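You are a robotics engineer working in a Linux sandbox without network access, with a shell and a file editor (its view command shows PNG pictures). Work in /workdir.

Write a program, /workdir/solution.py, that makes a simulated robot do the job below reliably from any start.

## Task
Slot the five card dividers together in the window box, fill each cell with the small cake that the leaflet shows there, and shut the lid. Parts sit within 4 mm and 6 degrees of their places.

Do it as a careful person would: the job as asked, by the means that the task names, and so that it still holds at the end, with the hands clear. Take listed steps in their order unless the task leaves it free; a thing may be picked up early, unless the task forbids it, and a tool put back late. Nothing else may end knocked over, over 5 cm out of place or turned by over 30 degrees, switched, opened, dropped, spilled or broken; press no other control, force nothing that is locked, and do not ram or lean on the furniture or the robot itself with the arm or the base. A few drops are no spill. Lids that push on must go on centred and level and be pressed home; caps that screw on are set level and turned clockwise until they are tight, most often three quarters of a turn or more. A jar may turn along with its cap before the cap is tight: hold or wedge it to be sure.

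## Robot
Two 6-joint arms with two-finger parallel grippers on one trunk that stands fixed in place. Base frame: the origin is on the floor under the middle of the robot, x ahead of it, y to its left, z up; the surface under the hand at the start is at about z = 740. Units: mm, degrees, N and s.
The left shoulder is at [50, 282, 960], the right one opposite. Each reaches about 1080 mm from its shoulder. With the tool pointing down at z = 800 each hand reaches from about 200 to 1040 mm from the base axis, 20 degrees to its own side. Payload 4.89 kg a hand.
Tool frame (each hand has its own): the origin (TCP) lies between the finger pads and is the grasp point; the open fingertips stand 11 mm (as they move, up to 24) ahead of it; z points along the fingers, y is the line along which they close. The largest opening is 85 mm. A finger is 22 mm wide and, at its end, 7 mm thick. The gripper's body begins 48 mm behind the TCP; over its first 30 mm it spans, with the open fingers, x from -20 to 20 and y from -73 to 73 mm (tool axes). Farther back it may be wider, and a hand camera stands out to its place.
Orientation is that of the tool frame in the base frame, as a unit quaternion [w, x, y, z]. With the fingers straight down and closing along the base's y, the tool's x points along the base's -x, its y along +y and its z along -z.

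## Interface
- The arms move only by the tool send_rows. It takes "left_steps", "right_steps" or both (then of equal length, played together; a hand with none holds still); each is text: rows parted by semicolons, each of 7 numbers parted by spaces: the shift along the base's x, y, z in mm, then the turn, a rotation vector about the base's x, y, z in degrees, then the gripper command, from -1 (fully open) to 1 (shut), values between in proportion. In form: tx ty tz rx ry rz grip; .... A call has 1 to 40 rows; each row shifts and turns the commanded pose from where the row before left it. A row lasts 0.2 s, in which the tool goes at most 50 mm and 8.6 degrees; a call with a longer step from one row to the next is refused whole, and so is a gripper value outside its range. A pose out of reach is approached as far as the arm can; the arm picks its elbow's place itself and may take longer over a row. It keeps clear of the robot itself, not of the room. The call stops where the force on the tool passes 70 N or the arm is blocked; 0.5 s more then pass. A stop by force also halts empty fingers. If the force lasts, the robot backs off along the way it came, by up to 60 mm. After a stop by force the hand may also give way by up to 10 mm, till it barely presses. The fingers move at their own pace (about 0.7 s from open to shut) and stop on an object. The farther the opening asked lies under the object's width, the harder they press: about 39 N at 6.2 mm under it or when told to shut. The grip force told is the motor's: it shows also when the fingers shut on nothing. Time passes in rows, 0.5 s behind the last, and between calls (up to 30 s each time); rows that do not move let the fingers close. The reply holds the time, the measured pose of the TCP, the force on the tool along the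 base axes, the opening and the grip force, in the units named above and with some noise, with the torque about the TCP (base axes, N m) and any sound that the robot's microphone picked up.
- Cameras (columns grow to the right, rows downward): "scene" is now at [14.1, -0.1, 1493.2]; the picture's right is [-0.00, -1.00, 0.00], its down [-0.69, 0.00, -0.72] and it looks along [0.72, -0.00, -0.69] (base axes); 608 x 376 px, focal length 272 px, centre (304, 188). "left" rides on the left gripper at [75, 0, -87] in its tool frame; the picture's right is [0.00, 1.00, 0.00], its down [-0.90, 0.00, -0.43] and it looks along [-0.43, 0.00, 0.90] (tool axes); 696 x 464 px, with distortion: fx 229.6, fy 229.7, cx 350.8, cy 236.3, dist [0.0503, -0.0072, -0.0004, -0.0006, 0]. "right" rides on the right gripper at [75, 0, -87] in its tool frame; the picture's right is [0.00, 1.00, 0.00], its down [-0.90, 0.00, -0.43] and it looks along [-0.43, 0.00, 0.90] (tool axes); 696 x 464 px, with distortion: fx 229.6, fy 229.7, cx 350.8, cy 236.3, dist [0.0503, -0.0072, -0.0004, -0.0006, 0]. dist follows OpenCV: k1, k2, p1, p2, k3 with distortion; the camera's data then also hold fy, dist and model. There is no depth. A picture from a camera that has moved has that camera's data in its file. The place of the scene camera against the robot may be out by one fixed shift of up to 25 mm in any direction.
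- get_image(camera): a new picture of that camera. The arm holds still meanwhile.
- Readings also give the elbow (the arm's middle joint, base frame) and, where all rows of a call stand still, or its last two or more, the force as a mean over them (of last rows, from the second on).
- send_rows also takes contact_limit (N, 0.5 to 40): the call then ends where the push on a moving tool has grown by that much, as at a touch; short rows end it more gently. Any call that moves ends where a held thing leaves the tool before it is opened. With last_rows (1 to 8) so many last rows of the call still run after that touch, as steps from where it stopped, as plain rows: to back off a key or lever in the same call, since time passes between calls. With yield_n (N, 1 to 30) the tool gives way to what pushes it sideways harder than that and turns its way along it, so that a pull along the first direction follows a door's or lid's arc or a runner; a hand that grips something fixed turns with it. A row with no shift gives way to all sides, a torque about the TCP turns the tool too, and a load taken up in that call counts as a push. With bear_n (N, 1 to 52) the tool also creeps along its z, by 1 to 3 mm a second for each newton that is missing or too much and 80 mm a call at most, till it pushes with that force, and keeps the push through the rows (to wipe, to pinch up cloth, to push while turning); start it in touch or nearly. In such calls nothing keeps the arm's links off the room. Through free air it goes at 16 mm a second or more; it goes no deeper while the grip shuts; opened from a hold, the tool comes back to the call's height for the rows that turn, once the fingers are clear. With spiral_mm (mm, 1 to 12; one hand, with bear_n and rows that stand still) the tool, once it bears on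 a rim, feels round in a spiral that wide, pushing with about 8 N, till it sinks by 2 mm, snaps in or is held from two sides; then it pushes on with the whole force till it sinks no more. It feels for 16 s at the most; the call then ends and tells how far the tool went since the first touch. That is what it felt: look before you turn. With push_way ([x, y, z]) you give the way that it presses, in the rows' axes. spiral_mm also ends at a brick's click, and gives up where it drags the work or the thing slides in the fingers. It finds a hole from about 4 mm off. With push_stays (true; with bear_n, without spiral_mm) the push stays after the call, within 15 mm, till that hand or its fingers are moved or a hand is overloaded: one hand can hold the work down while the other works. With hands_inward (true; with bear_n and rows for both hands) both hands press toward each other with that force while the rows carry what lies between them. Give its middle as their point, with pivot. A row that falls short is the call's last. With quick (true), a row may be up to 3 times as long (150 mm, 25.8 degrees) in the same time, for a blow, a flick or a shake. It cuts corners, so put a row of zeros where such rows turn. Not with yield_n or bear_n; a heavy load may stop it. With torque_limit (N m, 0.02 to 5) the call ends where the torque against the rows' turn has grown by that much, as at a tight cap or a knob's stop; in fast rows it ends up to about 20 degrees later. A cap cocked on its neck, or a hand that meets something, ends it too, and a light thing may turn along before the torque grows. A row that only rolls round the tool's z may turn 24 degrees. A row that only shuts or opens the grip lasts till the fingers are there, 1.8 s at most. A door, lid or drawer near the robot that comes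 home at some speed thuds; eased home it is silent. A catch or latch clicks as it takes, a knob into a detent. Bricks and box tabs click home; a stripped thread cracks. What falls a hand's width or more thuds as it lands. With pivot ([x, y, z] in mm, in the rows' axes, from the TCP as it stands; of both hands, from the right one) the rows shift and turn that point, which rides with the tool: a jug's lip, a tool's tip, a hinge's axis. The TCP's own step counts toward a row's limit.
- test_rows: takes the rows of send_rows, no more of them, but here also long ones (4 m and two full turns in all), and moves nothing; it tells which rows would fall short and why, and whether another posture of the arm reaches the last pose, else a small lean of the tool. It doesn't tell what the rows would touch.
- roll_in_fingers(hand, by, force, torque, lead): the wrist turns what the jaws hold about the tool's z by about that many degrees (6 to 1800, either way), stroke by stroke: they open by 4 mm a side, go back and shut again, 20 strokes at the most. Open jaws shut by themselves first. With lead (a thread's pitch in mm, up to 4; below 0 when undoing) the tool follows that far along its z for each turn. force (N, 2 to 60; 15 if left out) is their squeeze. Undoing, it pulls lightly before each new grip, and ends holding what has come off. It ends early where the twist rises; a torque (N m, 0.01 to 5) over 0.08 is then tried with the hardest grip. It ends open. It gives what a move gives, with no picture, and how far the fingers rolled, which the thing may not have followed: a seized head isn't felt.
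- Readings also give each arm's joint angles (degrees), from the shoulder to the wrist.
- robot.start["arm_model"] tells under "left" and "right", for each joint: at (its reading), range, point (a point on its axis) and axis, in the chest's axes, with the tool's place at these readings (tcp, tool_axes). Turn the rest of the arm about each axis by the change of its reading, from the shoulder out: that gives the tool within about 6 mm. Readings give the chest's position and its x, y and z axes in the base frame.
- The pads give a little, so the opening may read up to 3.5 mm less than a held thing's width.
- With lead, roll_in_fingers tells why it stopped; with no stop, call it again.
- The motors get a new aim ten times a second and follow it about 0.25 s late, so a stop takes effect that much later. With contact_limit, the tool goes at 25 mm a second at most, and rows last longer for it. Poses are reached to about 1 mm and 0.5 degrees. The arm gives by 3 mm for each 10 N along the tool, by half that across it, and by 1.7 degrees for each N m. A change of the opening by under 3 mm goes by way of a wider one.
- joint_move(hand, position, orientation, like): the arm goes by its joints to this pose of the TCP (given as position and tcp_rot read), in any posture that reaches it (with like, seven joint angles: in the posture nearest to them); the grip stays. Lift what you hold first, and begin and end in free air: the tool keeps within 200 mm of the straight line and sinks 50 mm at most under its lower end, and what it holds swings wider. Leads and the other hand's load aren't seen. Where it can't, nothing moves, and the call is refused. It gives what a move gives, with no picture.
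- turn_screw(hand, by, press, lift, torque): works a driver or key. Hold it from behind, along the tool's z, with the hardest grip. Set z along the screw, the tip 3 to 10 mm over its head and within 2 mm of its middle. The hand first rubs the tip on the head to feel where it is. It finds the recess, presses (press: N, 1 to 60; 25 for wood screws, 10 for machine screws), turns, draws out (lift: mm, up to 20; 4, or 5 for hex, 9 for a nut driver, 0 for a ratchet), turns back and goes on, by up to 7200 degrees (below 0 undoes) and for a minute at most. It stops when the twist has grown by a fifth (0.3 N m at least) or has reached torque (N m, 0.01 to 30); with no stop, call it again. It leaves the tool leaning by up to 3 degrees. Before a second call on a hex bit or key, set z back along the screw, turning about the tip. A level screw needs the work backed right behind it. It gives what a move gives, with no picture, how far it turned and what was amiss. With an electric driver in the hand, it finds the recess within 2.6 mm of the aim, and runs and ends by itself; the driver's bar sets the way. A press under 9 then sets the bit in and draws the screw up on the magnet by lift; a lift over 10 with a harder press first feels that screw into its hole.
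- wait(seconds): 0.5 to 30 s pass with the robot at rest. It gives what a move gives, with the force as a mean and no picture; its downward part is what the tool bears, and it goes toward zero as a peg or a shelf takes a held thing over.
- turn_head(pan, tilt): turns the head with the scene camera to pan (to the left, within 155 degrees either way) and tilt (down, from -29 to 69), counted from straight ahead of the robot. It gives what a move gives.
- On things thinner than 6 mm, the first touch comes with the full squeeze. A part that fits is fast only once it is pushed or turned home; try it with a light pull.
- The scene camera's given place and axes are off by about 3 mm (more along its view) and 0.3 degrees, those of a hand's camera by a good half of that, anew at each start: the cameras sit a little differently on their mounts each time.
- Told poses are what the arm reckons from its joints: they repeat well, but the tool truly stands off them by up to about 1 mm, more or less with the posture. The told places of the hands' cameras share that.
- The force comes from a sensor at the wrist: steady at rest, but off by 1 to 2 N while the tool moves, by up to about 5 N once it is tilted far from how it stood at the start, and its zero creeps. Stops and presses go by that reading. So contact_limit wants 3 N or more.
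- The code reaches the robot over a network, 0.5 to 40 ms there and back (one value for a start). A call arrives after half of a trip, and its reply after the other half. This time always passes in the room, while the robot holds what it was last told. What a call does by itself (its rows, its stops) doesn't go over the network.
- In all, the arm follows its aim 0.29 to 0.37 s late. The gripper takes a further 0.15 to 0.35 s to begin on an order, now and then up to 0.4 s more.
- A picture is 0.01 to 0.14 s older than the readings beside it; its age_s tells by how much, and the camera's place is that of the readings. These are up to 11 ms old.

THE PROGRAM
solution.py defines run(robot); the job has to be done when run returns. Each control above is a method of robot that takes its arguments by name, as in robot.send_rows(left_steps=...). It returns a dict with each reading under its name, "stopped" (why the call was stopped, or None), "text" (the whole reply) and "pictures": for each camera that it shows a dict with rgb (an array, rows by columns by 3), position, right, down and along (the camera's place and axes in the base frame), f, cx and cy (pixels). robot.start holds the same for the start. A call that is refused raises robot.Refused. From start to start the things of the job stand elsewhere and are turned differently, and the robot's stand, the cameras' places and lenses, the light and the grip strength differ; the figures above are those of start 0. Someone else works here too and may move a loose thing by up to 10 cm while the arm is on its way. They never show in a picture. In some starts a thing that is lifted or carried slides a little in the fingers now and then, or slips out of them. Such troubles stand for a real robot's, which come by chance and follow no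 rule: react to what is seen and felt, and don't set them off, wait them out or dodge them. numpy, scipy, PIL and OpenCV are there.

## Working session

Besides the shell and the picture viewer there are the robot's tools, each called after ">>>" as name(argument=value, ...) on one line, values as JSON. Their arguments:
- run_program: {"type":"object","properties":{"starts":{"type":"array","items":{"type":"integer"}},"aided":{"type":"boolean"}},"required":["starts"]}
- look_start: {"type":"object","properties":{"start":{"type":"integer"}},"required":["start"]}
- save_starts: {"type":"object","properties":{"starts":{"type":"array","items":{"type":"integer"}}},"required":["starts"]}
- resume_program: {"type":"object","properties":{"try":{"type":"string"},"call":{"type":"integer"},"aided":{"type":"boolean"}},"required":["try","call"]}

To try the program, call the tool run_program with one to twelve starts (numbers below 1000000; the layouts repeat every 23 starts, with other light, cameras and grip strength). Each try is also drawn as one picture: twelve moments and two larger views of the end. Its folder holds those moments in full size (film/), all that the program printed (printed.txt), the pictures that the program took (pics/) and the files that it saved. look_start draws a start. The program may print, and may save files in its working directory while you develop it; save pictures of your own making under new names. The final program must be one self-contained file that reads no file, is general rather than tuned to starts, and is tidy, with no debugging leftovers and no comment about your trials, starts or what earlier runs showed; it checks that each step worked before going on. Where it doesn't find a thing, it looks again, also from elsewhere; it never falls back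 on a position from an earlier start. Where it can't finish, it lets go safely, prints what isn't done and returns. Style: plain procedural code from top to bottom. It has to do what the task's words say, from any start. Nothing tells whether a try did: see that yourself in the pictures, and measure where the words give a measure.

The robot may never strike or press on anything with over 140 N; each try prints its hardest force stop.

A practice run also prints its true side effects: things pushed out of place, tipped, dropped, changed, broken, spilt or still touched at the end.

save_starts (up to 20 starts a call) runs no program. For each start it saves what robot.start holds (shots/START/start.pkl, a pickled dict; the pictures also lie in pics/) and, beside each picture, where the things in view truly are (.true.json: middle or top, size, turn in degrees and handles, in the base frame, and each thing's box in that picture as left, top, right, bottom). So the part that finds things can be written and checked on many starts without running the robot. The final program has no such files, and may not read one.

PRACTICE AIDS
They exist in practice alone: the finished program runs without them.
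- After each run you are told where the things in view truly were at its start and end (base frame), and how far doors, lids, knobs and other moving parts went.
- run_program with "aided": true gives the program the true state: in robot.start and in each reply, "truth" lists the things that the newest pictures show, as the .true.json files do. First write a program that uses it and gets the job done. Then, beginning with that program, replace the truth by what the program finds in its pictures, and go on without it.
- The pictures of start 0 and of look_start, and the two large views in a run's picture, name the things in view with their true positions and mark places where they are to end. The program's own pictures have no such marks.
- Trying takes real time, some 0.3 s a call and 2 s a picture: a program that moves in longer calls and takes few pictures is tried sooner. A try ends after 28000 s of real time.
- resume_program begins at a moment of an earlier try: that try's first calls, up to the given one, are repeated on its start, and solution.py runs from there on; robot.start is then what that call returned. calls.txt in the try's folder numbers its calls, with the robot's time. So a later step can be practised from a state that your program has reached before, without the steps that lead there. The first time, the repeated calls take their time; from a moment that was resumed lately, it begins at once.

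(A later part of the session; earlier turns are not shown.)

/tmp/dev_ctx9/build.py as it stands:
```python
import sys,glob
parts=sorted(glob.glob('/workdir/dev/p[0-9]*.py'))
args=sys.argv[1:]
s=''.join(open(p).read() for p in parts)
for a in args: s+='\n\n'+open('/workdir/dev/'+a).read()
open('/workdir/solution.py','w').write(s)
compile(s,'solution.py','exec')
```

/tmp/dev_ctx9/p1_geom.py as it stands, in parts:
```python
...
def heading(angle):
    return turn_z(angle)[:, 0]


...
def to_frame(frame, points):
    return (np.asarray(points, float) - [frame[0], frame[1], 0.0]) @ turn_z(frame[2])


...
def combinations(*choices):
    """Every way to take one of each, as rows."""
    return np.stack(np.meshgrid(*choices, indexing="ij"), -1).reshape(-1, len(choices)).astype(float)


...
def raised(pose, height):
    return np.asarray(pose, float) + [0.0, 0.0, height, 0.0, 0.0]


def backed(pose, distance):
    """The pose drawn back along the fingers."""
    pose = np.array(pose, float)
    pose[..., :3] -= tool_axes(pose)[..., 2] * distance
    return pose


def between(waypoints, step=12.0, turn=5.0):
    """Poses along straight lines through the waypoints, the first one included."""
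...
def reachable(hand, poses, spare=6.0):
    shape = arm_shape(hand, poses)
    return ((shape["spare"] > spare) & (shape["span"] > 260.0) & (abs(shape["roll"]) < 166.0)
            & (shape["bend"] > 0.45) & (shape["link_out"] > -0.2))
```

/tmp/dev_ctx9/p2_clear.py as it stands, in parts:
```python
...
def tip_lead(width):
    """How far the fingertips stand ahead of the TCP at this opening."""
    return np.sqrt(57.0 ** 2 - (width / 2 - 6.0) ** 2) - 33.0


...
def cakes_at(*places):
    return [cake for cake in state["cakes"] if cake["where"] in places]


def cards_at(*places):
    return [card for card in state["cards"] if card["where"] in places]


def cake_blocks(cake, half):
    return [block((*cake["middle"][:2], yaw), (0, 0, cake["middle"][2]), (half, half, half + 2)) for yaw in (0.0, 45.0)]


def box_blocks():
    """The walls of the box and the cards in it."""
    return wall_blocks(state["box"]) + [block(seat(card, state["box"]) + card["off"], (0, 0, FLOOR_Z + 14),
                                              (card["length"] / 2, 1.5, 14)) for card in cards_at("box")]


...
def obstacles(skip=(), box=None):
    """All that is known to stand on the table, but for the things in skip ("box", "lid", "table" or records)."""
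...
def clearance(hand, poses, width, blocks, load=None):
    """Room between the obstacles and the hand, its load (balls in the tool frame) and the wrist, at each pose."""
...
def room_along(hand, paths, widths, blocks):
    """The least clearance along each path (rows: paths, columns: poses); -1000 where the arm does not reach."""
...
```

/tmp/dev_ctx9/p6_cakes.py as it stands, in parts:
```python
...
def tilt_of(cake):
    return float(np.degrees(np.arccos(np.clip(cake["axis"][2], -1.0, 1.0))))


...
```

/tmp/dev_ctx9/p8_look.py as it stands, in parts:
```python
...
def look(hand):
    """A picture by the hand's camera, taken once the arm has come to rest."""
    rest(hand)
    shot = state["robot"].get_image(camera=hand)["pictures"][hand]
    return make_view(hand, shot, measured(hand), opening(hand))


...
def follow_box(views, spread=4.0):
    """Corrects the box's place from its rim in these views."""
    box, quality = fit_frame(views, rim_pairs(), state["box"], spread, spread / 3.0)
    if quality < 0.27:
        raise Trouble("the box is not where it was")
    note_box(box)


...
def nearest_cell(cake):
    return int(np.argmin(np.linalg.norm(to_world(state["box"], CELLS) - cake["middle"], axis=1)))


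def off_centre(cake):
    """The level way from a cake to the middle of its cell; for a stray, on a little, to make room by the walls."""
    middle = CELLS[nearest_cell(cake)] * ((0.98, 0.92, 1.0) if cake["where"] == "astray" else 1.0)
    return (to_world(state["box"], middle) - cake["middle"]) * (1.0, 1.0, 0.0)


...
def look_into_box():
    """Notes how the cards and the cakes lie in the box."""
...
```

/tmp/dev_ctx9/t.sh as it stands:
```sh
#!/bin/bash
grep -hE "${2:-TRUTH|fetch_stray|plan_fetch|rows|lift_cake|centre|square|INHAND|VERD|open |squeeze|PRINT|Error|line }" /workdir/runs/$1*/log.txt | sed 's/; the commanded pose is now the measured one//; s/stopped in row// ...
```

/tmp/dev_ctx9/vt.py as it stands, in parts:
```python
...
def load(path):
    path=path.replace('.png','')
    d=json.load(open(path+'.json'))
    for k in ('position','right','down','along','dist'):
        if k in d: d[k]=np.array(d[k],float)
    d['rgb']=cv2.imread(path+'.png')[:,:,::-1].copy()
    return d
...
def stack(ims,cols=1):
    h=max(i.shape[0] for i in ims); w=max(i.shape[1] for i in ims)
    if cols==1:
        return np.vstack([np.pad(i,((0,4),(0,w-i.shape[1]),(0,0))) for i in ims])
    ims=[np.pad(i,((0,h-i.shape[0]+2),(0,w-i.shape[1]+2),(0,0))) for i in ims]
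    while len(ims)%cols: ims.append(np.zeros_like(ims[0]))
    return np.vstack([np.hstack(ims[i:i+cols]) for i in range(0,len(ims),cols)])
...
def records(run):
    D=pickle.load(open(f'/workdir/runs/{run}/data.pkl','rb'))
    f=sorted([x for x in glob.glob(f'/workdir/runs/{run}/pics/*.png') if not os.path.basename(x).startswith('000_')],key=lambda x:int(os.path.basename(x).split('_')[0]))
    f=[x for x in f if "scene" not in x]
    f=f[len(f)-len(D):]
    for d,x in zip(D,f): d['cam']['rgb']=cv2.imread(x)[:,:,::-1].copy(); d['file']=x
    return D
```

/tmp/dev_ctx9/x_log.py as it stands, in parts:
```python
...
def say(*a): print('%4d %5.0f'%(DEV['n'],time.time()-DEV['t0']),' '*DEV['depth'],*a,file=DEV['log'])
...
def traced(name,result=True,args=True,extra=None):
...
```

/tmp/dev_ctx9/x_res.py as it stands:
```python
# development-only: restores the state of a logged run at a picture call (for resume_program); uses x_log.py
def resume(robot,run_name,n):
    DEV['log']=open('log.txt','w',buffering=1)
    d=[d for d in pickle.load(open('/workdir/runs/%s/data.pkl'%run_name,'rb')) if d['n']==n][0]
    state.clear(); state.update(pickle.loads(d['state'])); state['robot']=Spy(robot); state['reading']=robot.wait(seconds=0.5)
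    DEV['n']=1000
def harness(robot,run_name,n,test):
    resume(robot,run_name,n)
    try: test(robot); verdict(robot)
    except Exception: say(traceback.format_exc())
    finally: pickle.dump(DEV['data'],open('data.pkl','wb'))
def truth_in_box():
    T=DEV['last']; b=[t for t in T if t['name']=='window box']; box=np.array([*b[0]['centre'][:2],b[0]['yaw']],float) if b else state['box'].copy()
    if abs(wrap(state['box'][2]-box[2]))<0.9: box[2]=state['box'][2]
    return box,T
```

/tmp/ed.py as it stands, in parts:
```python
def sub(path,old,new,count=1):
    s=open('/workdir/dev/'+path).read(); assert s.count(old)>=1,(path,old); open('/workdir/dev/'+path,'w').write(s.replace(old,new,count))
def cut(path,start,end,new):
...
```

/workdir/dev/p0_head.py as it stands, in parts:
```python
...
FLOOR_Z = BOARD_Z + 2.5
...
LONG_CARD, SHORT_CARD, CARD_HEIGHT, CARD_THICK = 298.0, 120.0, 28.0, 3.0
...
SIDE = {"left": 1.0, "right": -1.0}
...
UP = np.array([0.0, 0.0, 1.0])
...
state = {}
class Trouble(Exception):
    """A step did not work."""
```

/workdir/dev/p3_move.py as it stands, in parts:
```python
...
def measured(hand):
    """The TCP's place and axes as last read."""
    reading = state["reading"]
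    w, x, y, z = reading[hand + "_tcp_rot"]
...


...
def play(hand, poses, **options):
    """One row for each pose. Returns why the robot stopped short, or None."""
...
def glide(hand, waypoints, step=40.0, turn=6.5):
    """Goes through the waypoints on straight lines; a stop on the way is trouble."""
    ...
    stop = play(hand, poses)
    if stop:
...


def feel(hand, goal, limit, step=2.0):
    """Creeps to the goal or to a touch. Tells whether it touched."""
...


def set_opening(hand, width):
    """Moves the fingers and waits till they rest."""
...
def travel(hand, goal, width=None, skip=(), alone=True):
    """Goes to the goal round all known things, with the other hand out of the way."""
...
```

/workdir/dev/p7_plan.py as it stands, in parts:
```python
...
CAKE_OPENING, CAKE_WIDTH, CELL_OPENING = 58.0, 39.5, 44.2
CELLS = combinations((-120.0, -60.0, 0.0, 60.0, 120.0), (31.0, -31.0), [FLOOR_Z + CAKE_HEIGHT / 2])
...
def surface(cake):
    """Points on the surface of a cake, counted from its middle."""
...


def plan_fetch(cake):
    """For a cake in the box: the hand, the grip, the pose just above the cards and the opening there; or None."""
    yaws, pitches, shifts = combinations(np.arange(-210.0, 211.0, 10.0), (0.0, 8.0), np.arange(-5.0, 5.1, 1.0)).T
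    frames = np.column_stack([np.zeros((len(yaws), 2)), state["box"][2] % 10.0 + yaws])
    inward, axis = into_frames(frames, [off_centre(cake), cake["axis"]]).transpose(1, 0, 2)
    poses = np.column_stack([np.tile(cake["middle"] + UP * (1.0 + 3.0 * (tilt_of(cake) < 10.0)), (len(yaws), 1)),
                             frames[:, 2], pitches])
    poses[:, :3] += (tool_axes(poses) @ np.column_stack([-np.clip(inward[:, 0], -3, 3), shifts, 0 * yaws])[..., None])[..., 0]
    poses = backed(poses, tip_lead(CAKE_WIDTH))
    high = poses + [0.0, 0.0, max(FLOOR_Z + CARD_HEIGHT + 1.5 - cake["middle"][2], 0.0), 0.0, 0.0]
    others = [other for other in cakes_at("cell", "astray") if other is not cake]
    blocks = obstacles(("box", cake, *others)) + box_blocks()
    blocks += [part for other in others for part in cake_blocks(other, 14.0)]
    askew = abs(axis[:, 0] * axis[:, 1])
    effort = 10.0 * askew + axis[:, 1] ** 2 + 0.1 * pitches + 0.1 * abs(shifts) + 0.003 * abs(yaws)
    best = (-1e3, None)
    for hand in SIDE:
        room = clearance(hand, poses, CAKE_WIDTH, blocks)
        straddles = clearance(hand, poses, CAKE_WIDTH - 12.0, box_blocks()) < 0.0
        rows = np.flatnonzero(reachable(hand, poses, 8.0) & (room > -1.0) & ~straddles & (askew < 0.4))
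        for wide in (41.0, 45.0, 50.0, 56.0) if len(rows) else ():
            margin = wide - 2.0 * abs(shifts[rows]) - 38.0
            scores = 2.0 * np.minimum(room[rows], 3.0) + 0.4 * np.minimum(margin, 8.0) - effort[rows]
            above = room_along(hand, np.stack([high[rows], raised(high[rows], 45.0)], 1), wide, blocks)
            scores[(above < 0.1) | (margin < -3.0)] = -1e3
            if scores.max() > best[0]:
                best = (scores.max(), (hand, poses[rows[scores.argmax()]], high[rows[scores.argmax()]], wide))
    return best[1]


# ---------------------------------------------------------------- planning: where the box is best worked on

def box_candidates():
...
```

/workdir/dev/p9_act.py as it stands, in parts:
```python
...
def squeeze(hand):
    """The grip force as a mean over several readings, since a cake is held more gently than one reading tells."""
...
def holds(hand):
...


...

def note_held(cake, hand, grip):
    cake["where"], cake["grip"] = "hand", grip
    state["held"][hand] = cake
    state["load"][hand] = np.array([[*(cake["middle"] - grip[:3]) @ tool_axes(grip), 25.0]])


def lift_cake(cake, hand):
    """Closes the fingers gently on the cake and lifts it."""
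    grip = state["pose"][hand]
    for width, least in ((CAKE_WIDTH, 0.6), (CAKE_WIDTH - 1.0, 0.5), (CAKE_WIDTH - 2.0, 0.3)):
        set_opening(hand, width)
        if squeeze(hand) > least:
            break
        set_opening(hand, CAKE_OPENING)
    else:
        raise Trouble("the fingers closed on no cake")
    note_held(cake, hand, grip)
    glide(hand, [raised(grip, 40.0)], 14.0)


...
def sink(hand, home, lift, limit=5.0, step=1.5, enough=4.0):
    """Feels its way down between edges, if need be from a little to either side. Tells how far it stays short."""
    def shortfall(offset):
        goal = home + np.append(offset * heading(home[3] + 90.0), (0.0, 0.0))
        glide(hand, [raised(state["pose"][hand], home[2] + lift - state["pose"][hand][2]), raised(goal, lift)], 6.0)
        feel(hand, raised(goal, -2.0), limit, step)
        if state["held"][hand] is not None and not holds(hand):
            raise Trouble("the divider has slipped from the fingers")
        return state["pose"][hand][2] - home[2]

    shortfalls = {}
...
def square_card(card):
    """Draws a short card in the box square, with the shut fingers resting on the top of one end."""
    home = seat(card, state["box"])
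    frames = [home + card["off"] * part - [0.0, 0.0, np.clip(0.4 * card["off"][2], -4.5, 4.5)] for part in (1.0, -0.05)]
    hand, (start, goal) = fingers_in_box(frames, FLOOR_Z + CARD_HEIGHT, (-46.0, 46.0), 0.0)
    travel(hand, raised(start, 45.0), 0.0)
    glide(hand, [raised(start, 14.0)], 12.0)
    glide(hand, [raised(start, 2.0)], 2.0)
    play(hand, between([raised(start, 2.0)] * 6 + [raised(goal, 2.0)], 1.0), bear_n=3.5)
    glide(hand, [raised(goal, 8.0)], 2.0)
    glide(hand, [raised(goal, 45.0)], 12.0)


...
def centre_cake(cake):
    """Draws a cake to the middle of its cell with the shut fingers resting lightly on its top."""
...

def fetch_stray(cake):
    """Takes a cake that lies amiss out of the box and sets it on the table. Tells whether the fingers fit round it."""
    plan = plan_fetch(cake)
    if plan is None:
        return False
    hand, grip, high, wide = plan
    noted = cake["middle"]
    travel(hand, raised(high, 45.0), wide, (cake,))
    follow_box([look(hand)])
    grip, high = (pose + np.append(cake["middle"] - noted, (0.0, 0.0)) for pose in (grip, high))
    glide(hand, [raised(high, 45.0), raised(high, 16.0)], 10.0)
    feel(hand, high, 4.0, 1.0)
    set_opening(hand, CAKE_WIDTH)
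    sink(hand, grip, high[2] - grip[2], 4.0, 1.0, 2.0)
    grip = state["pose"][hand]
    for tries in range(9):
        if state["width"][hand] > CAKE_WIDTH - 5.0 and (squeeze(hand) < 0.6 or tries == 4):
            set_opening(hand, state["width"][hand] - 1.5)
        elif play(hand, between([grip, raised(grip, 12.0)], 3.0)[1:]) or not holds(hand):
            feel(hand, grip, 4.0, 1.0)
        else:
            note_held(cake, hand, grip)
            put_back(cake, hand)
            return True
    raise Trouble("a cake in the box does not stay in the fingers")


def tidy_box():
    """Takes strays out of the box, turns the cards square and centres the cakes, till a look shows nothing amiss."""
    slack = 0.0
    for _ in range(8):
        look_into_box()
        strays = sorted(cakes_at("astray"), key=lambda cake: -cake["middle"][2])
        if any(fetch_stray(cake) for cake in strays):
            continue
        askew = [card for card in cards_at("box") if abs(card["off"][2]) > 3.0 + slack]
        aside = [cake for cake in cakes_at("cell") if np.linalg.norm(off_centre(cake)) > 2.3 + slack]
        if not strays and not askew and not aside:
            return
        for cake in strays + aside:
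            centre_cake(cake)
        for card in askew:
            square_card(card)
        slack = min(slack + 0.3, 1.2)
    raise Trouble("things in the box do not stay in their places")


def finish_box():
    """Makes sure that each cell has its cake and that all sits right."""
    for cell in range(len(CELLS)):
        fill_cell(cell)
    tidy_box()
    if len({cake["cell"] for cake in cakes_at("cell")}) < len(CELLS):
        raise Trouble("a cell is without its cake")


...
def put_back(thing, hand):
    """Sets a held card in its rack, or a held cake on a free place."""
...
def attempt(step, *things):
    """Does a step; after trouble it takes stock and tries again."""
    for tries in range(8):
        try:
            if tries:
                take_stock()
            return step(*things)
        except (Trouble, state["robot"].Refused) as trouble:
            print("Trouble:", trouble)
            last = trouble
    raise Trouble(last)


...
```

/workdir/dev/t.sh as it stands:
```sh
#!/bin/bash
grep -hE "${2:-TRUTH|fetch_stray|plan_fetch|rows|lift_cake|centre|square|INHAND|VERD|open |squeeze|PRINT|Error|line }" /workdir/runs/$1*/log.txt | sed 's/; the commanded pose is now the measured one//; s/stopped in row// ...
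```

>>> resume_program(try="037_start168", call=642, aided=true)

```text
start 168: the program ran to its end; ended at 1383 s after 289 calls; force stops 0; side effects: none; picture: runs/038_start168/film.png
truly, at the start (base frame, mm): window box middle [912.0, 142.0, 775.0], turned 4.0 degrees; long divider middle [838.0, -110.0, 766.0], turned 0.0 degrees; short divider middle [763.0, -148.0, 766.0], turned 0.0 degrees; short divider middle [763.0, -186.0, 766.0], turned 0.0 degrees; short divider middle [763.0, -224.0, 766.0], turned 0.0 degrees; short divider middle [763.0, -262.0, 766.0], turned 0.0 degrees; steamed cake middle [896.0, 461.0, 759.0], turned 167.0 degrees; steamed cake middle [827.0, 513.0, 759.0], turned -10.0 degrees; sesame ball middle [801.0, -2.0, 771.0], turned 2.0 degrees; sesame ball middle [741.0, 259.0, 771.0], turned 133.0 degrees; coconut cake middle [869.0, 353.0, 771.0], turned 159.0 degrees; coconut cake middle [916.0, 24.0, 771.0], turned -94.0 degrees; chocolate cake middle [711.0, 158.0, 771.0], turned 150.0 degrees; chocolate cake middle [720.0, 376.0, 771.0], turned 59.0 degrees; yam cake middle [978.0, -300.0, 759.0], turned 18.0 degrees; yam cake middle [733.0, -57.0, 771.0], turned -167.0 degrees
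truly, at the end (base frame, mm): window box middle [773.0, 110.0, 775.0], turned -64.0 degrees; long divider middle [773.0, 110.0, 769.0], turned -64.0 degrees; short divider middle [733.0, 190.0, 769.0], turned 23.0 degrees; short divider middle [760.0, 136.0, 769.0], turned 33.0 degrees; short divider middle [786.0, 82.0, 769.0], turned 26.0 degrees; short divider middle [813.0, 28.0, 769.0], turned 26.0 degrees; steamed cake middle [747.0, 231.0, 774.0], turned -47.0 degrees; steamed cake middle [690.0, 204.0, 774.0], turned 113.0 degrees; sesame ball middle [701.0, -2.0, 771.0], turned -18.0 degrees; sesame ball middle [717.0, 150.0, 776.0], turned 155.0 degrees; coconut cake middle [869.0, 353.0, 771.0], turned 159.0 degrees; coconut cake middle [945.0, 392.0, 771.0], turned -94.0 degrees; chocolate cake middle [724.0, 481.0, 759.0], turned 150.0 degrees; chocolate cake middle [720.0, 376.0, 771.0], turned 59.0 degrees; yam cake middle [978.0, -300.0, 759.0], turned 18.0 degrees; yam cake middle [733.0, -57.0, 771.0], turned -167.0 degrees
```

```bash
cd /workdir; dev/t.sh 038 "TRUTH|SEEN|TRY|RESULT|rows|centre|square|open |squeeze|short |TROUBLE|Error|line " 220
```

```text
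  705   fit_frame 1 [741.6 189.5  24.8] moved [ 0.6 -0.6  0.4] q0.59 TRUE(short [742. 191. 769.] yaw25 t2)
  705   fit_frame 1 [764.7 134.8  33.3] moved [-1.1 -0.7  8.9] q0.51 TRUE(short [767. 136. 769.] yaw33 t0)
  705   fit_frame 1 [791.7  80.3  24.6] moved [ 1.1 -0.5  0.2] q0.59 TRUE(short [791.  81. 769.] yaw25 t2)
  706   fit_frame 1 [816.7  25.8  24.2] moved [ 1.3 -0.4 -0.2] q0.58 TRUE(short [816.  27. 769.] yaw24 t2)
  716  TRUTH sh-90(y1 t2) sh-29(y9 t0) sh31(y1 t2) sh90(y-0 t2) ste0(0,0,0 t0) ste1(-1,-1,0 t0) ses3(10,-2,2 t76)
  716  SEEN  ste0(-1,-1,0 t0) ste1(-2,-2,0 t0) ses3(10,-2,2 t83 astray) -0 0 9 0 -0
  716  centre_cake <sesame [727.1 139.7 775.5] t83 q0.83 astray>
  723   rows right [726.9 140.  821.3] F [0.7 0.1 1.6] w 0.0 g 24.0 STOP  10 touch
  741   fit_frame 1 [742.  189.9  24.7] moved [ 1.  -0.4  0.4] q0.59 TRUE(short [742. 191. 769.] yaw25 t2)
  741   fit_frame 1 [765.3 135.5  33.5] moved [-0.5 -0.2  9.1] q0.52 TRUE(short [767. 136. 769.] yaw33 t0)
  741   fit_frame 1 [791.4  80.4  24.6] moved [ 0.9 -0.6  0.2] q0.59 TRUE(short [791.  81. 769.] yaw25 t2)
  741   fit_frame 1 [816.7  25.9  24. ] moved [ 1.3 -0.5 -0.4] q0.58 TRUE(short [816.  27. 769.] yaw24 t2)
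  752  TRUTH sh-90(y1 t2) sh-29(y9 t0) sh31(y1 t2) sh90(y-0 t2) ste0(0,0,0 t0) ste1(-1,-1,0 t0) ses3(3,1,2 t95)
  752  SEEN  ste0(-1,-0,0 t0) ste1(-2,-2,0 t0) ses3(5,-0,2 t102 astray) 0 0 9 0 -0
  752  square_card <card -30 [ 763.2 -186.3    0.2] box>
  761   rows left [809.  151.7 807.2] F [-1.2  0.6  4.1] w 0.0 g 22.6 
  770   fit_frame 1 [742.  190.2  24.7] moved [ 1.1 -0.1  0.3] q0.59 TRUE(short [742. 191. 769.] yaw25 t1)
  770   fit_frame 1 [766.7 135.6  26.5] moved [ 0.9 -0.1  2.1] q0.54 TRUE(short [767. 136. 769.] yaw26 t3)
  770   fit_frame 1 [791.7  80.7  24.6] moved [ 1.2 -0.3  0.2] q0.59 TRUE(short [791.  81. 769.] yaw25 t2)
  770   fit_frame 1 [816.1  26.5  24.2] moved [ 0.8  0.1 -0.2] q0.61 TRUE(short [816.  27. 769.] yaw24 t1)
  780  TRUTH sh-90(y1 t1) sh-29(y2 t3) sh31(y1 t2) sh90(y-0 t1) ste0(0,0,0 t0) ste1(-1,-1,0 t0) ses3(3,1,2 t95)
  780  SEEN  ste0(-1,-0,0 t0) ste1(-1,-2,0 t0) ses3(4,-0,2 t101 astray) -0 0 2 0 -0
  780  TRY phi 45 tips 1 width 41.1 axis 158 room 2.3
  787  rows left [725.1 148.5 813.3] F [-0.1 -1.   0. ] w 45.9 g 0.0 STOP  12 touch
  788  open 41.1 -> 41.2 g 0.1 z 791.2 F [-0.1 -1.4  0.1]
  792  rows left [725.6 148.  800.6] F [-0.1 -0.9  4.4] w 42.0 g 2.5 
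  792  short 0.0
  793  squeeze 2.25
  796  squeeze 0.03
  798  RESULT None z776 t95
  801  open 45.1 -> 45.6 g 0.1 z 777.6 F [-0.2 -0.8  0.5]
  813   fit_frame 1 [738.4 188.3  25.3] moved [-0.8 -1.   0.5] q0.59 TRUE(short [740. 190. 769.] yaw25 t1)
  813   fit_frame 1 [764.8 134.7  27.2] moved [ 0.4 -0.1  2.4] q0.54 TRUE(short [765. 135. 769.] yaw27 t3)
  813   fit_frame 1 [790.5  80.2  25.1] moved [ 0.9 -0.1  0.3] q0.59 TRUE(short [790.  81. 769.] yaw25 t1)
  814   fit_frame 1 [815.7  25.6  24.5] moved [ 1.  -0.2 -0.3] q0.57 TRUE(short [815.  26. 769.] yaw24 t1)
  825  TRUTH sh-89(y0 t1) sh-29(y2 t3) sh31(y0 t1) sh91(y-1 t1) ste0(1,-0,0 t0) ste1(-1,-1,0 t0) ses3(3,0,2 t95)
  825  SEEN  ste0(-1,-0,0 t0) ste1(-2,-2,0 t0) ses3(3,0,2 t101 astray) -0 0 2 0 -0
  825  TRY phi 45 tips -4 width 39.7 axis 146 room 2.0
  834  rows left [723.8 149.2 806.1] F [-0.2 -0.6  0.2] w 45.1 g 0.1 
  836  open 39.7 -> 40.3 g 0.0 z 783.9 F [-0.3 -0.7  0.4]
  839  rows left [722.6 149.2 801.6] F [-0.3 -0.3  0.9] w 40.0 g 2.4 STOP  9 touch
  839  short 7.8
  841  rows left [722.6 149.2 802.1] F [-0.2 -0.5  2.2] w 40.3 g 1.6 STOP  1 (left hand): the held thing left the tool
  841  squeeze 2.00
  844  squeeze 0.00
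  846  RESULT None z776 t95
  849  open 43.7 -> 44.5 g 0.0 z 780.1 F [-0.7 -1.   0.5]
  861   fit_frame 1 [733.1 190.5  24.7] moved [-1.4  0.4 -1.4] q0.60 TRUE(short [735. 190. 769.] yaw24 t0)
  861   fit_frame 1 [760.7 136.7  31.2] moved [-0.2  0.5  5.2] q0.56 TRUE(short [761. 137. 769.] yaw31 t1)
  861   fit_frame 1 [787.3  82.1  25.9] moved [ 0.1 -0.1 -0.1] q0.59 TRUE(short [787.  83. 769.] yaw26 t0)
  861   fit_frame 1 [813.5  28.2  25.7] moved [-0.1 -0.1 -0.3] q0.60 TRUE(short [814.  28. 769.] yaw25 t1)
  872  TRUTH sh-89(y-2 t0) sh-30(y5 t1) sh30(y-0 t0) sh91(y-1 t1) ste0(0,-0,0 t0) ste1(-1,-1,0 t0) ses3(5,0,2 t95)
  872  SEEN  ste0(-0,-0,0 t0) ste1(-2,-2,0 t0) ses3(6,0,2 t102 astray) -0 -1 5 -0 -0
  872  TRY phi 30 tips 1 width 40.8 axis 142 room 0.6
  880  rows left [720.  147.3 805.9] F [ 0.2 -0.9  0.6] w 45.9 g 0.0 
  882  open 40.8 -> 40.9 g 0.0 z 783.8 F [ 0.5 -0.6  0.3]
  885  rows left [719.3 147.4 799.8] F [ 0.  -0.2  2.8] w 41.2 g 0.8 
  885  short 0.0
  888  squeeze 0.87
  892  squeeze 0.03
  893  RESULT None z776 t95
  898  open 44.8 -> 44.5 g 0.0 z 778.1 F [ 0.1 -0.4  1.2]
  909   fit_frame 1 [733.7 189.2  23.8] moved [-0.9 -0.9 -2.2] q0.59 TRUE(short [735. 190. 769.] yaw24 t0)
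  909   fit_frame 1 [762.2 136.6  33.2] moved [1.3 0.4 7.2] q0.53 TRUE(short [762. 137. 769.] yaw33 t1)
  909   fit_frame 1 [788.4  82.   25.8] moved [ 1.2 -0.2 -0.2] q0.59 TRUE(short [788.  83. 769.] yaw26 t1)
  909   fit_frame 1 [813.3  27.7  25.7] moved [-0.2 -0.6 -0.3] q0.58 TRUE(short [814.  28. 769.] yaw25 t0)
  919  TRUTH sh-89(y-2 t0) sh-30(y7 t1) sh30(y-0 t1) sh91(y-1 t0) ste0(0,-0,0 t0) ste1(-1,-1,0 t0) ses3(1,2,2 t95)
  919  SEEN  ste0(-1,-0,0 t0) ste1(-1,-2,0 t0) ses3(2,1,2 t102 astray) -0 -2 7 -0 -0
  919  TRY phi 135 tips -5 width 39.4 axis 130 room 3.1
  924  rows left [719.9 149.9 806.5] F [ 0.5 -0.4  0.2] w 44.5 g 0.1 
  927  open 39.4 -> 39.5 g 0.0 z 784.1 F [ 0.1 -0.6  0.2]
  930  rows left [719.9 149.2 792.4] F [ 0.4 -0.7  0.2] w 39.5 g 0.0 
  930  short 0.0
  932  squeeze 0.03
  935  squeeze 0.08
  937  RESULT None z776 t95
  940  open 43.4 -> 43.7 g 0.1 z 771.6 F [ 0.5 -0.6  0. ]
  953   fit_frame 1 [733.2 189.6  23. ] moved [-1.  -0.4 -3.1] q0.63 TRUE(short [735. 190. 769.] yaw23 t3)
  953   fit_frame 1 [761.1 137.4  33.2] moved [0.6 1.2 7.1] q0.55 TRUE(short [761. 137. 769.] yaw33 t1)
  953   fit_frame 1 [787.4  82.1  25.9] moved [ 0.5 -0.1 -0.2] q0.59 TRUE(short [787.  82. 769.] yaw26 t0)
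  953   fit_frame 1 [813.4  28.7  25.7] moved [ 0.   0.3 -0.4] q0.60 TRUE(short [814.  29. 769.] yaw26 t2)
  965  TRUTH sh-89(y-3 t3) sh-30(y7 t1) sh31(y-0 t0) sh90(y-0 t2) ste0(0,-0,0 t0) ste1(-0,-1,0 t0) ses3(2,1,2 t95)
  965  SEEN  ste0(-1,-0,0 t0) ste1(-2,-2,0 t0) ses3(3,0,2 t101 astray) -0 -3 7 -0 -0
  965  TRY phi 45 tips -4 width 39.7 axis 131 room 3.5
  976  rows left [719.7 149.7 805.9] F [ 0.3 -0.4  0.3] w 44.8 g 0.1 
  979  open 39.7 -> 40.0 g 0.0 z 783.5 F [-0.1 -0.9  0.1]
  982  rows left [719.2 148.5 801.9] F [-0.2 -0.4  0.6] w 40.3 g 1.4 STOP  9 touch
  982  short 8.1
  986  squeeze 0.62
  990  squeeze 0.08
  991  RESULT None z776 t95
  995  open 43.7 -> 44.0 g 0.0 z 780.7 F [ 0.5 -0.5  0.5]
 1007   fit_frame 1 [733.9 189.9  23.2] moved [ 1.2  0.3 -3. ] q0.61 TRUE(short [733. 190. 769.] yaw23 t2)
 1008   fit_frame 1 [760.  136.4  33.3] moved [0.7 0.7 7.1] q0.54 TRUE(short [760. 136. 769.] yaw33 t0)
 1008   fit_frame 1 [786.2  81.7  26.1] moved [ 0.4 -0.2 -0.1] q0.59 TRUE(short [786.  82. 769.] yaw26 t0)
 1008   fit_frame 1 [811.3  27.6  25.9] moved [-0.9 -0.5 -0.4] q0.59 TRUE(short [813.  28. 769.] yaw26 t1)
 1020  TRUTH sh-89(y-3 t2) sh-29(y7 t0) sh31(y-0 t0) sh91(y-0 t1) ste0(-0,-1,0 t0) ste1(-1,-2,0 t0) ses3(1,-1,2 t95)
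 1020  SEEN  ste0(-1,-0,0 t0) ste1(-2,-2,0 t0) ses3(1,-1,2 t101 astray) -0 -3 7 -0 -0
 1020  TRY phi 0 tips 0 width 41.3 axis 132 room -0.1
 1027  rows left [717.7 148.  806.5] F [ 0.4 -1.1  0.4] w 46.5 g 0.1 
 1030  rows left [717.7 148.  806.4] F [ 0.2 -1.   0.2] w 41.7 g 0.8 STOP  1 (left hand): the held thing left the tool
 1032  open 41.3 -> 41.2 g 0.8 z 784.3 F [ 0.5 -1.1  0.2]
 1035  rows left [717.8 147.9 805.6] F [ 0.2 -0.7  1.4] w 41.7 g 1.4 STOP  5 touch
 1035  short 8.0
 1038  squeeze 1.27
 1043  squeeze 0.78
 1045  RESULT None z796 t95
 1049  open 45.3 -> 45.1 g 0.0 z 784.8 F [ 0.2 -0.8  0.4]
 1060   fit_frame 1 [731.8 189.   23.2] moved [-0.9 -0.7 -3.1] q0.61 TRUE(short [733. 190. 769.] yaw23 t2)
 1060   fit_frame 1 [758.3 135.8  33.6] moved [-0.9 -0.   7.4] q0.53 TRUE(short [760. 136. 769.] yaw33 t0)
 1060   fit_frame 1 [786.3  82.   26. ] moved [ 0.5 -0.  -0.3] q0.59 TRUE(short [786.  82. 769.] yaw26 t0)
 1060   fit_frame 1 [811.4  27.7  25.9] moved [-0.9 -0.5 -0.3] q0.59 TRUE(short [813.  28. 769.] yaw26 t1)
 1072  TRUTH sh-89(y-3 t2) sh-29(y7 t0) sh31(y-0 t0) sh91(y-0 t1) ste0(-0,-1,0 t0) ste1(-1,-2,0 t0) ses3(-1,-2,2 t95)
 1072  SEEN  ste0(-1,-0,0 t0) ste1(-1,-1,0 t0) ses3(0,-2,2 t101 astray) -0 -3 7 -0 -0
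```

```bash
cd /workdir
cat > /tmp/e6.py <<'EOF'
import sys; sys.path.insert(0,'/tmp')
from ed import *
cut('p7_plan.py','def plan_fetch','# ---------------------------------------------------------------- planning: where','''def plan_fetch(cake):
    """For a cake in the box: the hand, its poses at the cake and just above the cards, and the openings at both."""
    others = [other for other in cakes_at("cell", "astray") if other is not cake]
    blocks = obstacles(("box", cake, *others)) + box_blocks()
    blocks += [part for other in others for part in cake_blocks(other, 14.0)]
    pitches, shifts = combinations((0.0, 8.0), np.arange(-5.0, 5.1, 1.0)).T
    middle, best = cake["middle"] + UP * 4.0 * (tilt_of(cake) < 10.0), (-1e3, None)
    for yaw in state["box"][2] % 10.0 + np.arange(-210.0, 211.0, 10.0):
        along, across = heading(yaw), heading(yaw + 90.0)
        extent = surface(cake) @ across
        snug = np.ptp(extent) - 2.0
        tips = middle + along * np.clip(off_centre(cake) @ along, -3.0, 3.0)
        tips = tips + across * (shifts[:, None] + (extent.max() + extent.min()) / 2)
        poses = backed(np.column_stack([tips, np.full(len(tips), yaw), pitches]), tip_lead(snug))
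        high = raised(poses, max(FLOOR_Z + CARD_HEIGHT + 1.5 - middle[2], 0.0))
        effort = 8.0 * abs(cake["axis"] @ across) + 0.1 * pitches + 0.1 * abs(shifts) + 0.003 * abs(yaw)
        for hand in SIDE:
            room = clearance(hand, poses, snug, blocks)
            straddles = clearance(hand, poses, snug - 12.0, box_blocks()) < 0.0
            rows = np.flatnonzero(reachable(hand, poses, 8.0) & (room > -1.2) & ~straddles)
            for extra in (0.0, 4.0, 9.0, 15.0) if len(rows) else ():
                margin = extra + 3.0 - 2.0 * abs(shifts[rows])
                scores = 2.0 * np.minimum(room[rows], 1.5) + 0.4 * np.minimum(margin, 7.0) - effort[rows]
                above = room_along(hand, np.stack([high[rows], raised(high[rows], 45.0)], 1), snug + extra, blocks)
                scores[(above < 0.1) | (margin < -3.0)] = -1e3
                if scores.max() > best[0]:
                    row = rows[scores.argmax()]
                    best = (scores.max(), (hand, poses[row], high[row], snug, snug + extra))
    return best[1]


''')
cut('p9_act.py','def fetch_stray','def tidy_box','''def comes_along(hand):
    """Lifts the hand a little. Tells whether it still holds something then."""
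    goal = raised(state["pose"][hand], 14.0)
    for _ in range(3):
        if not play(hand, between([state["pose"][hand], goal], 3.0)[1:]):
            return holds(hand)
    return False


def fetch_stray(cake):
    """Takes a cake that lies amiss out of the box and sets it on the table. Tells whether it came."""
    plan = plan_fetch(cake)
    if plan is None:
        return False
    hand, grip, high, snug, wide = plan
    noted = cake["middle"]
    travel(hand, raised(high, 45.0), wide, (cake,))
    follow_box([look(hand)])
    grip, high = (pose + np.append(cake["middle"] - noted, (0.0, 0.0)) for pose in (grip, high))
    glide(hand, [raised(high, 45.0), raised(high, 16.0)], 10.0)
    feel(hand, high, 4.0, 1.0)
    set_opening(hand, snug)
    widths = np.arange(snug - 1.5, 34.9, -1.5)
    for first in range(min(3, len(widths))):
        if sink(hand, grip, high[2] - grip[2], 4.0, 1.0, 3.0) > 5.0:
            break
        grip = state["pose"][hand]
        if close_on_cake(hand, widths[first:first + 3], snug) and comes_along(hand):
            note_held(cake, hand, grip)
            put_back(cake, hand)
            return True
        set_opening(hand, snug)
    glide(hand, [raised(state["pose"][hand], 14.0)], 3.0)
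    glide(hand, [raised(high, 45.0)], 10.0)
    return False


''')
cut('p9_act.py','def lift_cake','    note_held(cake, hand, grip)\n    glide','''def close_on_cake(hand, widths, wide):
    """Closes the fingers to one width after the other till they hold something gently. Tells whether they do."""
    for width in widths:
        set_opening(hand, width)
        if squeeze(hand) > (0.3 if width == widths[-1] else 0.55):
            return True
        set_opening(hand, wide)
    return False


def lift_cake(cake, hand):
    grip = state["pose"][hand]
    if not close_on_cake(hand, CAKE_WIDTH - np.arange(3.0), CAKE_OPENING):
        raise Trouble("the fingers closed on no cake")
''')
sub('p9_act.py','        return state["pose"][hand][2] - home[2]\n','        return measured(hand)[0][2] - home[2]\n')
sub('p9_act.py','''    frames = [home + card["off"] * part - [0.0, 0.0, np.clip(0.4 * card["off"][2], -4.5, 4.5)] for part in (1.0, -0.05)]
''','''    askew = card["off"][2]
    frames = [home + [0.0, 0.0, turn - np.clip(0.4 * askew, -4.5, 4.5)] for turn in (askew, -2.0 * np.sign(askew))]
''')
cut('p9_act.py','def tidy_box','def finish_box','''def tidy_box():
    """Takes strays out of the box, turns the cards square and centres the cakes. Tells whether all then sits right."""
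    for slack in np.linspace(0.0, 1.2, 6):
        look_into_box()
        strays = sorted(cakes_at("astray"), key=lambda cake: -cake["middle"][2])
        askew = [card for card in cards_at("box") if abs(card["off"][2]) > 3.0 + slack]
        aside = [cake for cake in cakes_at("cell") if np.linalg.norm(off_centre(cake)) > 2.3 + slack]
        if not strays and not askew and not aside:
            return True
        if not any(fetch_stray(cake) for cake in strays):
            for card in askew:
                square_card(card)
            for cake in strays + aside:
                centre_cake(cake)
    return False


''')
sub('p9_act.py','''    tidy_box()
    if len({cake["cell"] for cake in cakes_at("cell")}) < len(CELLS):
        raise Trouble("a cell is without its cake")
''','''    tidy = tidy_box()
    if len({cake["cell"] for cake in cakes_at("cell")}) < len(CELLS):
        raise Trouble("a cell is without its cake")
    if not tidy:
        print("Not done: some things in the box may sit a little out of their places.")
''')
sub('p9_act.py','''    """Does a step; after trouble it takes stock and tries again."""
    for tries in range(8):
''','''    """Does a step; after trouble it takes stock and tries again."""
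    for tries in range(6):
''')
EOF
python3 /tmp/e6.py; cat > /tmp/v1.py <<'EOF'
exec(open('/workdir/dev/off.py').read())
for run in ('037_start168','038_start168','036_start141'):
  D=vt.records(run)
  for d in D:
    if 'fetch_stray' in d['tag'] or 'try_grip' in d['tag']:
        state.clear(); state.update(pickle.loads(d['state']))
        for c in cakes_at('astray'):
            b=state['box']; t=time.time(); p=plan_fetch(c)
            print(d['n'],nearest_cell(c),'off',(to_frame(b,c['middle'])-CELLS[nearest_cell(c)]).round(),'axis %.0f t%d'%((np.degrees(np.arctan2(*c['axis'][1::-1]))-b[2])%180,tilt_of(c)),[round(k['off'][2]) for k in state['cards']],p and ('%s phi %.0f pitch %d snug %.1f wide %.1f room %.1f'%(p[0],(p[1][3]+90-b[2])%180,p[1][4],p[3],p[4],clearance(p[0],p[1],p[3],box_blocks())[0])),'%.1fs'%(time.time()-t))
EOF
python3 /tmp/v1.py
```

```text
646 3 off [10. -2.  2.] axis 158 t82 [0, 0, 9, 0, 0] left phi 60 pitch 0 snug 41.4 wide 41.4 room 0.0 1.1s
805 3 off [-2.  0.  2.] axis 154 t82 [0, -4, 9, 0, 0] left phi 50 pitch 8 snug 41.2 wide 45.2 room 1.9 2.0s
955 3 off [ 1. -4.  2.] axis 150 t110 [0, -11, 11, 0, 0] left phi 40 pitch 0 snug 41.9 wide 45.9 room 3.6 2.0s
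1094 3 off [ 1. -3.  2.] axis 147 t109 [0, -11, 12, 0, 0] left phi 40 pitch 0 snug 41.4 wide 45.4 room 3.8 2.1s
1313 3 off [ 1. -4.  2.] axis 150 t109 [0, 0, 1, 0, 0] left phi 40 pitch 0 snug 42.0 wide 51.0 room 1.2 1.2s
1581 3 off [-0. -5.  2.] axis 139 t108 [0, 0, 1, 0, 0] left phi 40 pitch 0 snug 41.2 wide 50.2 room 1.6 1.1s
1721 3 off [-0. -6.  2.] axis 138 t108 [0, -2, 4, 0, -1] left phi 40 pitch 8 snug 41.2 wide 56.2 room 2.3 1.3s
1081 3 off [ 4. -0.  2.] axis 158 t101 [0, 0, 2, 0, 0] left phi 50 pitch 0 snug 41.8 wide 45.8 room 1.5 1.4s
1117 3 off [3. 0. 2.] axis 146 t101 [0, 0, 2, 0, 0] left phi 50 pitch 0 snug 41.3 wide 45.3 room 1.6 1.4s
1153 3 off [6. 0. 2.] axis 142 t102 [0, -1, 5, 0, 0] left phi 50 pitch 0 snug 41.1 wide 45.1 room 1.6 1.4s
1190 3 off [2. 1. 2.] axis 130 t102 [0, -2, 7, 0, 0] left phi 40 pitch 0 snug 40.8 wide 44.8 room 2.3 1.8s
1228 3 off [3. 0. 2.] axis 131 t101 [0, -3, 7, 0, 0] left phi 40 pitch 0 snug 40.9 wide 44.9 room 2.3 1.9s
1266 3 off [ 1. -1.  2.] axis 132 t101 [0, -3, 7, 0, 0] left phi 40 pitch 0 snug 41.0 wide 45.0 room 3.3 1.8s
1023 0 off [ -8. -12.   2.] axis 93 t84 [0, 0, 0, -10, -5] None 0.7s
1023 7 off [-7. -9.  2.] axis 167 t78 [0, 0, 0, -10, -5] left phi 30 pitch 0 snug 43.3 wide 47.3 room 1.1 1.2s
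1023 6 off [ 8. -3.  2.] axis 89 t77 [0, 0, 0, -10, -5] left phi 40 pitch 0 snug 42.8 wide 57.8 room 0.6 1.0s
1083 0 off [ -8. -12.   2.] axis 93 t85 [0, 0, 0, -10, -5] None 0.8s
1083 6 off [ 8. -3.  2.] axis 90 t78 [0, 0, 0, -10, -5] left phi 40 pitch 0 snug 42.9 wide 57.9 room 0.6 1.0s
1229 0 off [-1. -5.  2.] axis 92 t75 [0, 0, 1, 0, -8] left phi 40 pitch 0 snug 43.1 wide 47.1 room 0.2 0.8s
```

```bash
cd /workdir; python3 - <<'EOF'
import sys; sys.path.insert(0,'/tmp')
from ed import *
sub('p9_act.py','        if not any(fetch_stray(cake) for cake in strays):','        if (askew and not slack) or not any(fetch_stray(cake) for cake in strays):')
EOF
cat > dev/x_t7.py <<'EOF'
exec(open('/workdir/dev/x_t4.py').read().split('def test(robot)')[0])
traced('comes_along',True,False)
def test(robot):
    state['cakes']=cakes_at('table','cell')
    say('TIDY',tidy_box())
    if os.getcwd().endswith('168') and not cakes_at('astray'):
        for cell in (2,3): attempt(fill_cell,cell)
def run(robot):
    start=os.getcwd().split('start')[-1].split('_')[0].split('/')[0]
    name=[r for r in os.listdir('/workdir/runs') if r[:3] in ('031','032','037') and r.endswith('start'+start)][0]
    n={'168':642,'165':809}.get(start) or [d['n'] for d in pickle.load(open('/workdir/runs/%s/data.pkl'%name,'rb')) if 'box_views' in d['tag']][-1]
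    harness(robot,name,n,test)
EOF
python3 dev/build.py x_log.py x_res.py x_t7.py
```

```text
(no output)
```

>>> resume_program(try="037_start168", call=642, aided=true)

```text
start 168: the program ran to its end; ended at 1493 s after 365 calls; force stops 0; side effects: none; picture: runs/039_start168/film.png
truly, at the start (base frame, mm): window box middle [912.0, 142.0, 775.0], turned 4.0 degrees; long divider middle [838.0, -110.0, 766.0], turned 0.0 degrees; short divider middle [763.0, -148.0, 766.0], turned 0.0 degrees; short divider middle [763.0, -186.0, 766.0], turned 0.0 degrees; short divider middle [763.0, -224.0, 766.0], turned 0.0 degrees; short divider middle [763.0, -262.0, 766.0], turned 0.0 degrees; steamed cake middle [896.0, 461.0, 759.0], turned 167.0 degrees; steamed cake middle [827.0, 513.0, 759.0], turned -10.0 degrees; sesame ball middle [801.0, -2.0, 771.0], turned 2.0 degrees; sesame ball middle [741.0, 259.0, 771.0], turned 133.0 degrees; coconut cake middle [869.0, 353.0, 771.0], turned 159.0 degrees; coconut cake middle [916.0, 24.0, 771.0], turned -94.0 degrees; chocolate cake middle [711.0, 158.0, 771.0], turned 150.0 degrees; chocolate cake middle [720.0, 376.0, 771.0], turned 59.0 degrees; yam cake middle [978.0, -300.0, 759.0], turned 18.0 degrees; yam cake middle [733.0, -57.0, 771.0], turned -167.0 degrees
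truly, at the end (base frame, mm): window box middle [777.0, 110.0, 775.0], turned -64.0 degrees; long divider middle [777.0, 110.0, 769.0], turned -64.0 degrees; short divider middle [737.0, 191.0, 769.0], turned 26.0 degrees; short divider middle [764.0, 137.0, 769.0], turned 25.0 degrees; short divider middle [791.0, 83.0, 769.0], turned 26.0 degrees; short divider middle [817.0, 30.0, 769.0], turned 26.0 degrees; steamed cake middle [752.0, 231.0, 774.0], turned -46.0 degrees; steamed cake middle [696.0, 205.0, 774.0], turned 114.0 degrees; sesame ball middle [778.0, 177.0, 774.0], turned -7.0 degrees; sesame ball middle [723.0, 149.0, 774.0], turned 120.0 degrees; coconut cake middle [869.0, 353.0, 771.0], turned 159.0 degrees; coconut cake middle [945.0, 392.0, 771.0], turned -94.0 degrees; chocolate cake middle [724.0, 481.0, 759.0], turned 150.0 degrees; chocolate cake middle [720.0, 376.0, 771.0], turned 59.0 degrees; yam cake middle [978.0, -300.0, 759.0], turned 18.0 degrees; yam cake middle [733.0, -57.0, 771.0], turned -167.0 degrees
Trouble: the left hand was stopped: stopped in row 12 (left hand): the held thing left the tool; the commanded pose is now the measured one
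Trouble: the left hand was stopped: stopped in row 1 (left hand): the held thing left the tool; the commanded pose is now the measured one
```

```bash
cd /workdir; dev/t.sh 039 "TRUTH|TIDY|rows|centre|square|fetch|comes|= sink|open |squeeze|PRINT|Error|line |VERD|shift_cake|lower_cake|= inspect" 200 | grep -v fit_frame
```

```text
   21  TRUTH sh-90(y1 t2) sh-29(y9 t0) sh31(y1 t2) sh90(y-0 t2) ste0(0,0,0 t0) ste1(-1,-1,0 t0) ses3(10,-2,2 t76)
   21  square_card <card -30 [ 763.2 -186.3    0.2] box>
   31   rows left [809.  151.2 807. ] F [-1.3 -0.2  4.3] w 0.0 g 24.4 
   33  centre_cake <sesame [727.1 140.  775.5] t82 q0.83 astray>
   43   rows right [726.9 140.  820.9] F [ 0.  -0.1  1.1] w 0.0 g 24.3 STOP  10 touch
   51  centre_cake <steamed [698.1 205.8 773.5] t0 q0.71 cell>
   55   rows right [698.4 206.3 816.6] F [ 0.  -0.4  2.3] w 0.0 g 20.7 STOP  10 touch
   85  TRUTH sh-90(y1 t0) sh-30(y4 t3) sh30(y1 t1) sh90(y-0 t0) ste0(0,0,0 t0) ste1(-1,1,0 t0) ses3(7,-3,2 t76)
   85  fetch_stray <sesame [725.3 141.4 775.5] t83 q0.83 astray>
   86   = plan_fetch [left, [ 726.1  147.5  797.3 -105.6    8. ], [ 726.1  147.5  805.8 -105.6    8. ], 42.11, 42.11] 
   94   rows left [726.5 148.9 812.8] F [ 0.4 -1.1 -0.2] w 42.3 g 0.0 STOP  13 touch
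   94   open 42.1 -> 42.3 g 0.1 z 791.2 F [ 0.  -0.8  0. ]
   99    rows left [726.3 149.  800.2] F [-0.2 -1.4  0.8] w 42.3 g 0.0 STOP  9 touch
   99   = sink 2.94 
  103   rows left [725.8 149.1 800.4] F [ 0.2 -1.1  0. ] w 40.9 g 1.2 STOP  1 (left hand): the held thing left the tool
  106   open 40.6 -> 40.9 g 0.6 z 778.3 F [ 0.1 -0.8  0.2]
  111   squeeze 0.60
  115    squeeze 0.03
  115   = comes_along False 
  116   open 42.1 -> 42.3 g 0.1 z 792.0 F [ 0.4 -0.8 -0.4]
  119    rows left [726.9 149.6 800.6] F [-0.3 -1.5  0.6] w 42.3 g 0.2 STOP  8 touch
  119   = sink 0.40 
  123   rows left [726.7 149.3 801. ] F [-0.2 -1.   2.9] w 40.0 g 2.4 STOP  1 (left hand): the held thing left the tool
  126   open 39.1 -> 39.5 g 1.8 z 777.9 F [-0.2 -0.5  1.7]
  128   squeeze 1.30
  132    squeeze 0.90
  132   = comes_along True 
  141    rows left [850.2 483.4 786.9] F [ 0.1 -1.   0. ] w 39.5 g 0.9 
  162  TRUTH sh-89(y0 t0) sh-30(y7 t0) sh30(y0 t0) sh90(y-1 t0) ste0(0,-0,0 t0) ste1(-2,0,0 t0)
  162  square_card <card -30 [ 763.2 -186.3    0.2] box>
  199  TRUTH sh-90(y-1 t2) sh-30(y-2 t3) sh30(y-1 t3) sh89(y-1 t3) ste0(1,1,0 t0) ste1(-1,1,0 t0)
  199  TIDY True
  199   shift_cake <sesame [856.5 480.5 762.2] t83 q0.83 table> [[777.5 109.4 -63.5]]
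  212    = inspect None <sesame [859.9 480.  760.6] t84 q0.88 table>TRUE(sesam [859. 480. 761.] yaw-85 t76)
  222      open 39.5 -> 39.5 g 0.8 z 749.6 F [-1.3 -0.7  2.1]
  224      squeeze 0.88
  236     rows left [912.  482.  772.4] F [-1.3 -0.5  1.9] w 39.5 g 0.5 
  251    = inspect None <sesame [923.2 480.7 759. ] t0 q0.89 table>TRUE(sesam [923. 481. 759.] yaw119 t0)
  261     open 39.5 -> 39.5 g 0.9 z 760.1 F [ 0.1 -0.7  0.7]
  262     squeeze 1.00
  264   lower_cake <sesame [923.2 481.4 759. ] t0 q0.89 hand> left 2
  268    rows left [755.9 336.2 859. ] F [ 0.  -1.5 -1.3] w 39.2 g 0.0 STOP  12 (left hand): the held thing left the tool
  269    squeeze 0.03
  271    open 44.2 -> 44.5 g 0.1 z 838.4 F [-0.1 -0.8 -0.1]
  324   TRUTH sh-90(y-1 t2) sh-30(y-2 t3) sh30(y-1 t3) sh89(y-1 t3) ste0(1,1,0 t0) ste1(-1,1,0 t0)
  333     open 39.5 -> 40.0 g 1.3 z 772.2 F [ 0.5 -0.9  1.5]
  335     squeeze 1.13
  337   lower_cake <sesame [701.3  -3.1 771. ] t0 q0.82 hand> left 2
  344    rows left [775.5 177.  807.3] F [ 0.3 -0.8  0.5] w 39.5 g 0.6 
  345    open 44.2 -> 44.8 g 0.1 z 785.7 F [ 0.3 -0.8  0.7]
  356     open 39.5 -> 40.0 g 0.7 z 771.6 F [ 0.5 -1.2  0.6]
  358     squeeze 0.93
  359   lower_cake <sesame [769.  332.9 771. ] t0 q0.83 hand> left 3
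  361    rows left [768.4 336.5 833.2] F [ 0.4 -0.5 -0.4] w 40.0 g 1.3 STOP  1 (left hand): the held thing left the tool
  362    squeeze 1.13
  368     rows left [812.7 482.7 782.8] F [ 0.4 -0.8  0.2] w 40.0 g 1.1 STOP  6 touch
  421   TRUTH sh-90(y-1 t2) sh-30(y-2 t3) sh30(y-1 t3) sh89(y-1 t3) ste0(1,1,0 t0) ste1(-1,1,0 t0) ses2(0,-0,0 t0)
  429     rows left [809.8 479.5 781.8] F [-0.5 -1.5  0.3] w 40.0 g 0.0 STOP  1 (left hand): the held thing left the tool
  430     open 39.5 -> 40.3 g 0.3 z 759.6 F [-0.2 -1.3  0.3]
  432     squeeze 0.50
  435     open 38.5 -> 38.9 g 0.6 z 759.6 F [-0.3 -0.9  1. ]
  436     squeeze 0.93
  437   lower_cake <sesame [813.  480.7 759. ] t0 q0.81 hand> left 3
  445    rows left [720.7 148.3 807.7] F [-0.4 -0.9  0.3] w 38.9 g 0.7 
  446    open 44.2 -> 44.5 g 0.0 z 786.1 F [-0.6 -1.1 -0.1]
  449  VERDICT n=15 lo(0.0,0.0,0 y-1 t0) sh(-0.3,0.6,0 y-1 t2) sh(0.0,0.5,0 y-2 t3) sh(0.4,0.4,0 y-1 t3) sh(-0.6,-0.1,0 y-1 t3) ste(0.6,0.9,0 t0) ste(-1.2,1.2,0 t0) ses(0.6,-0.1,0 t0) ses(0.9,0.2
```

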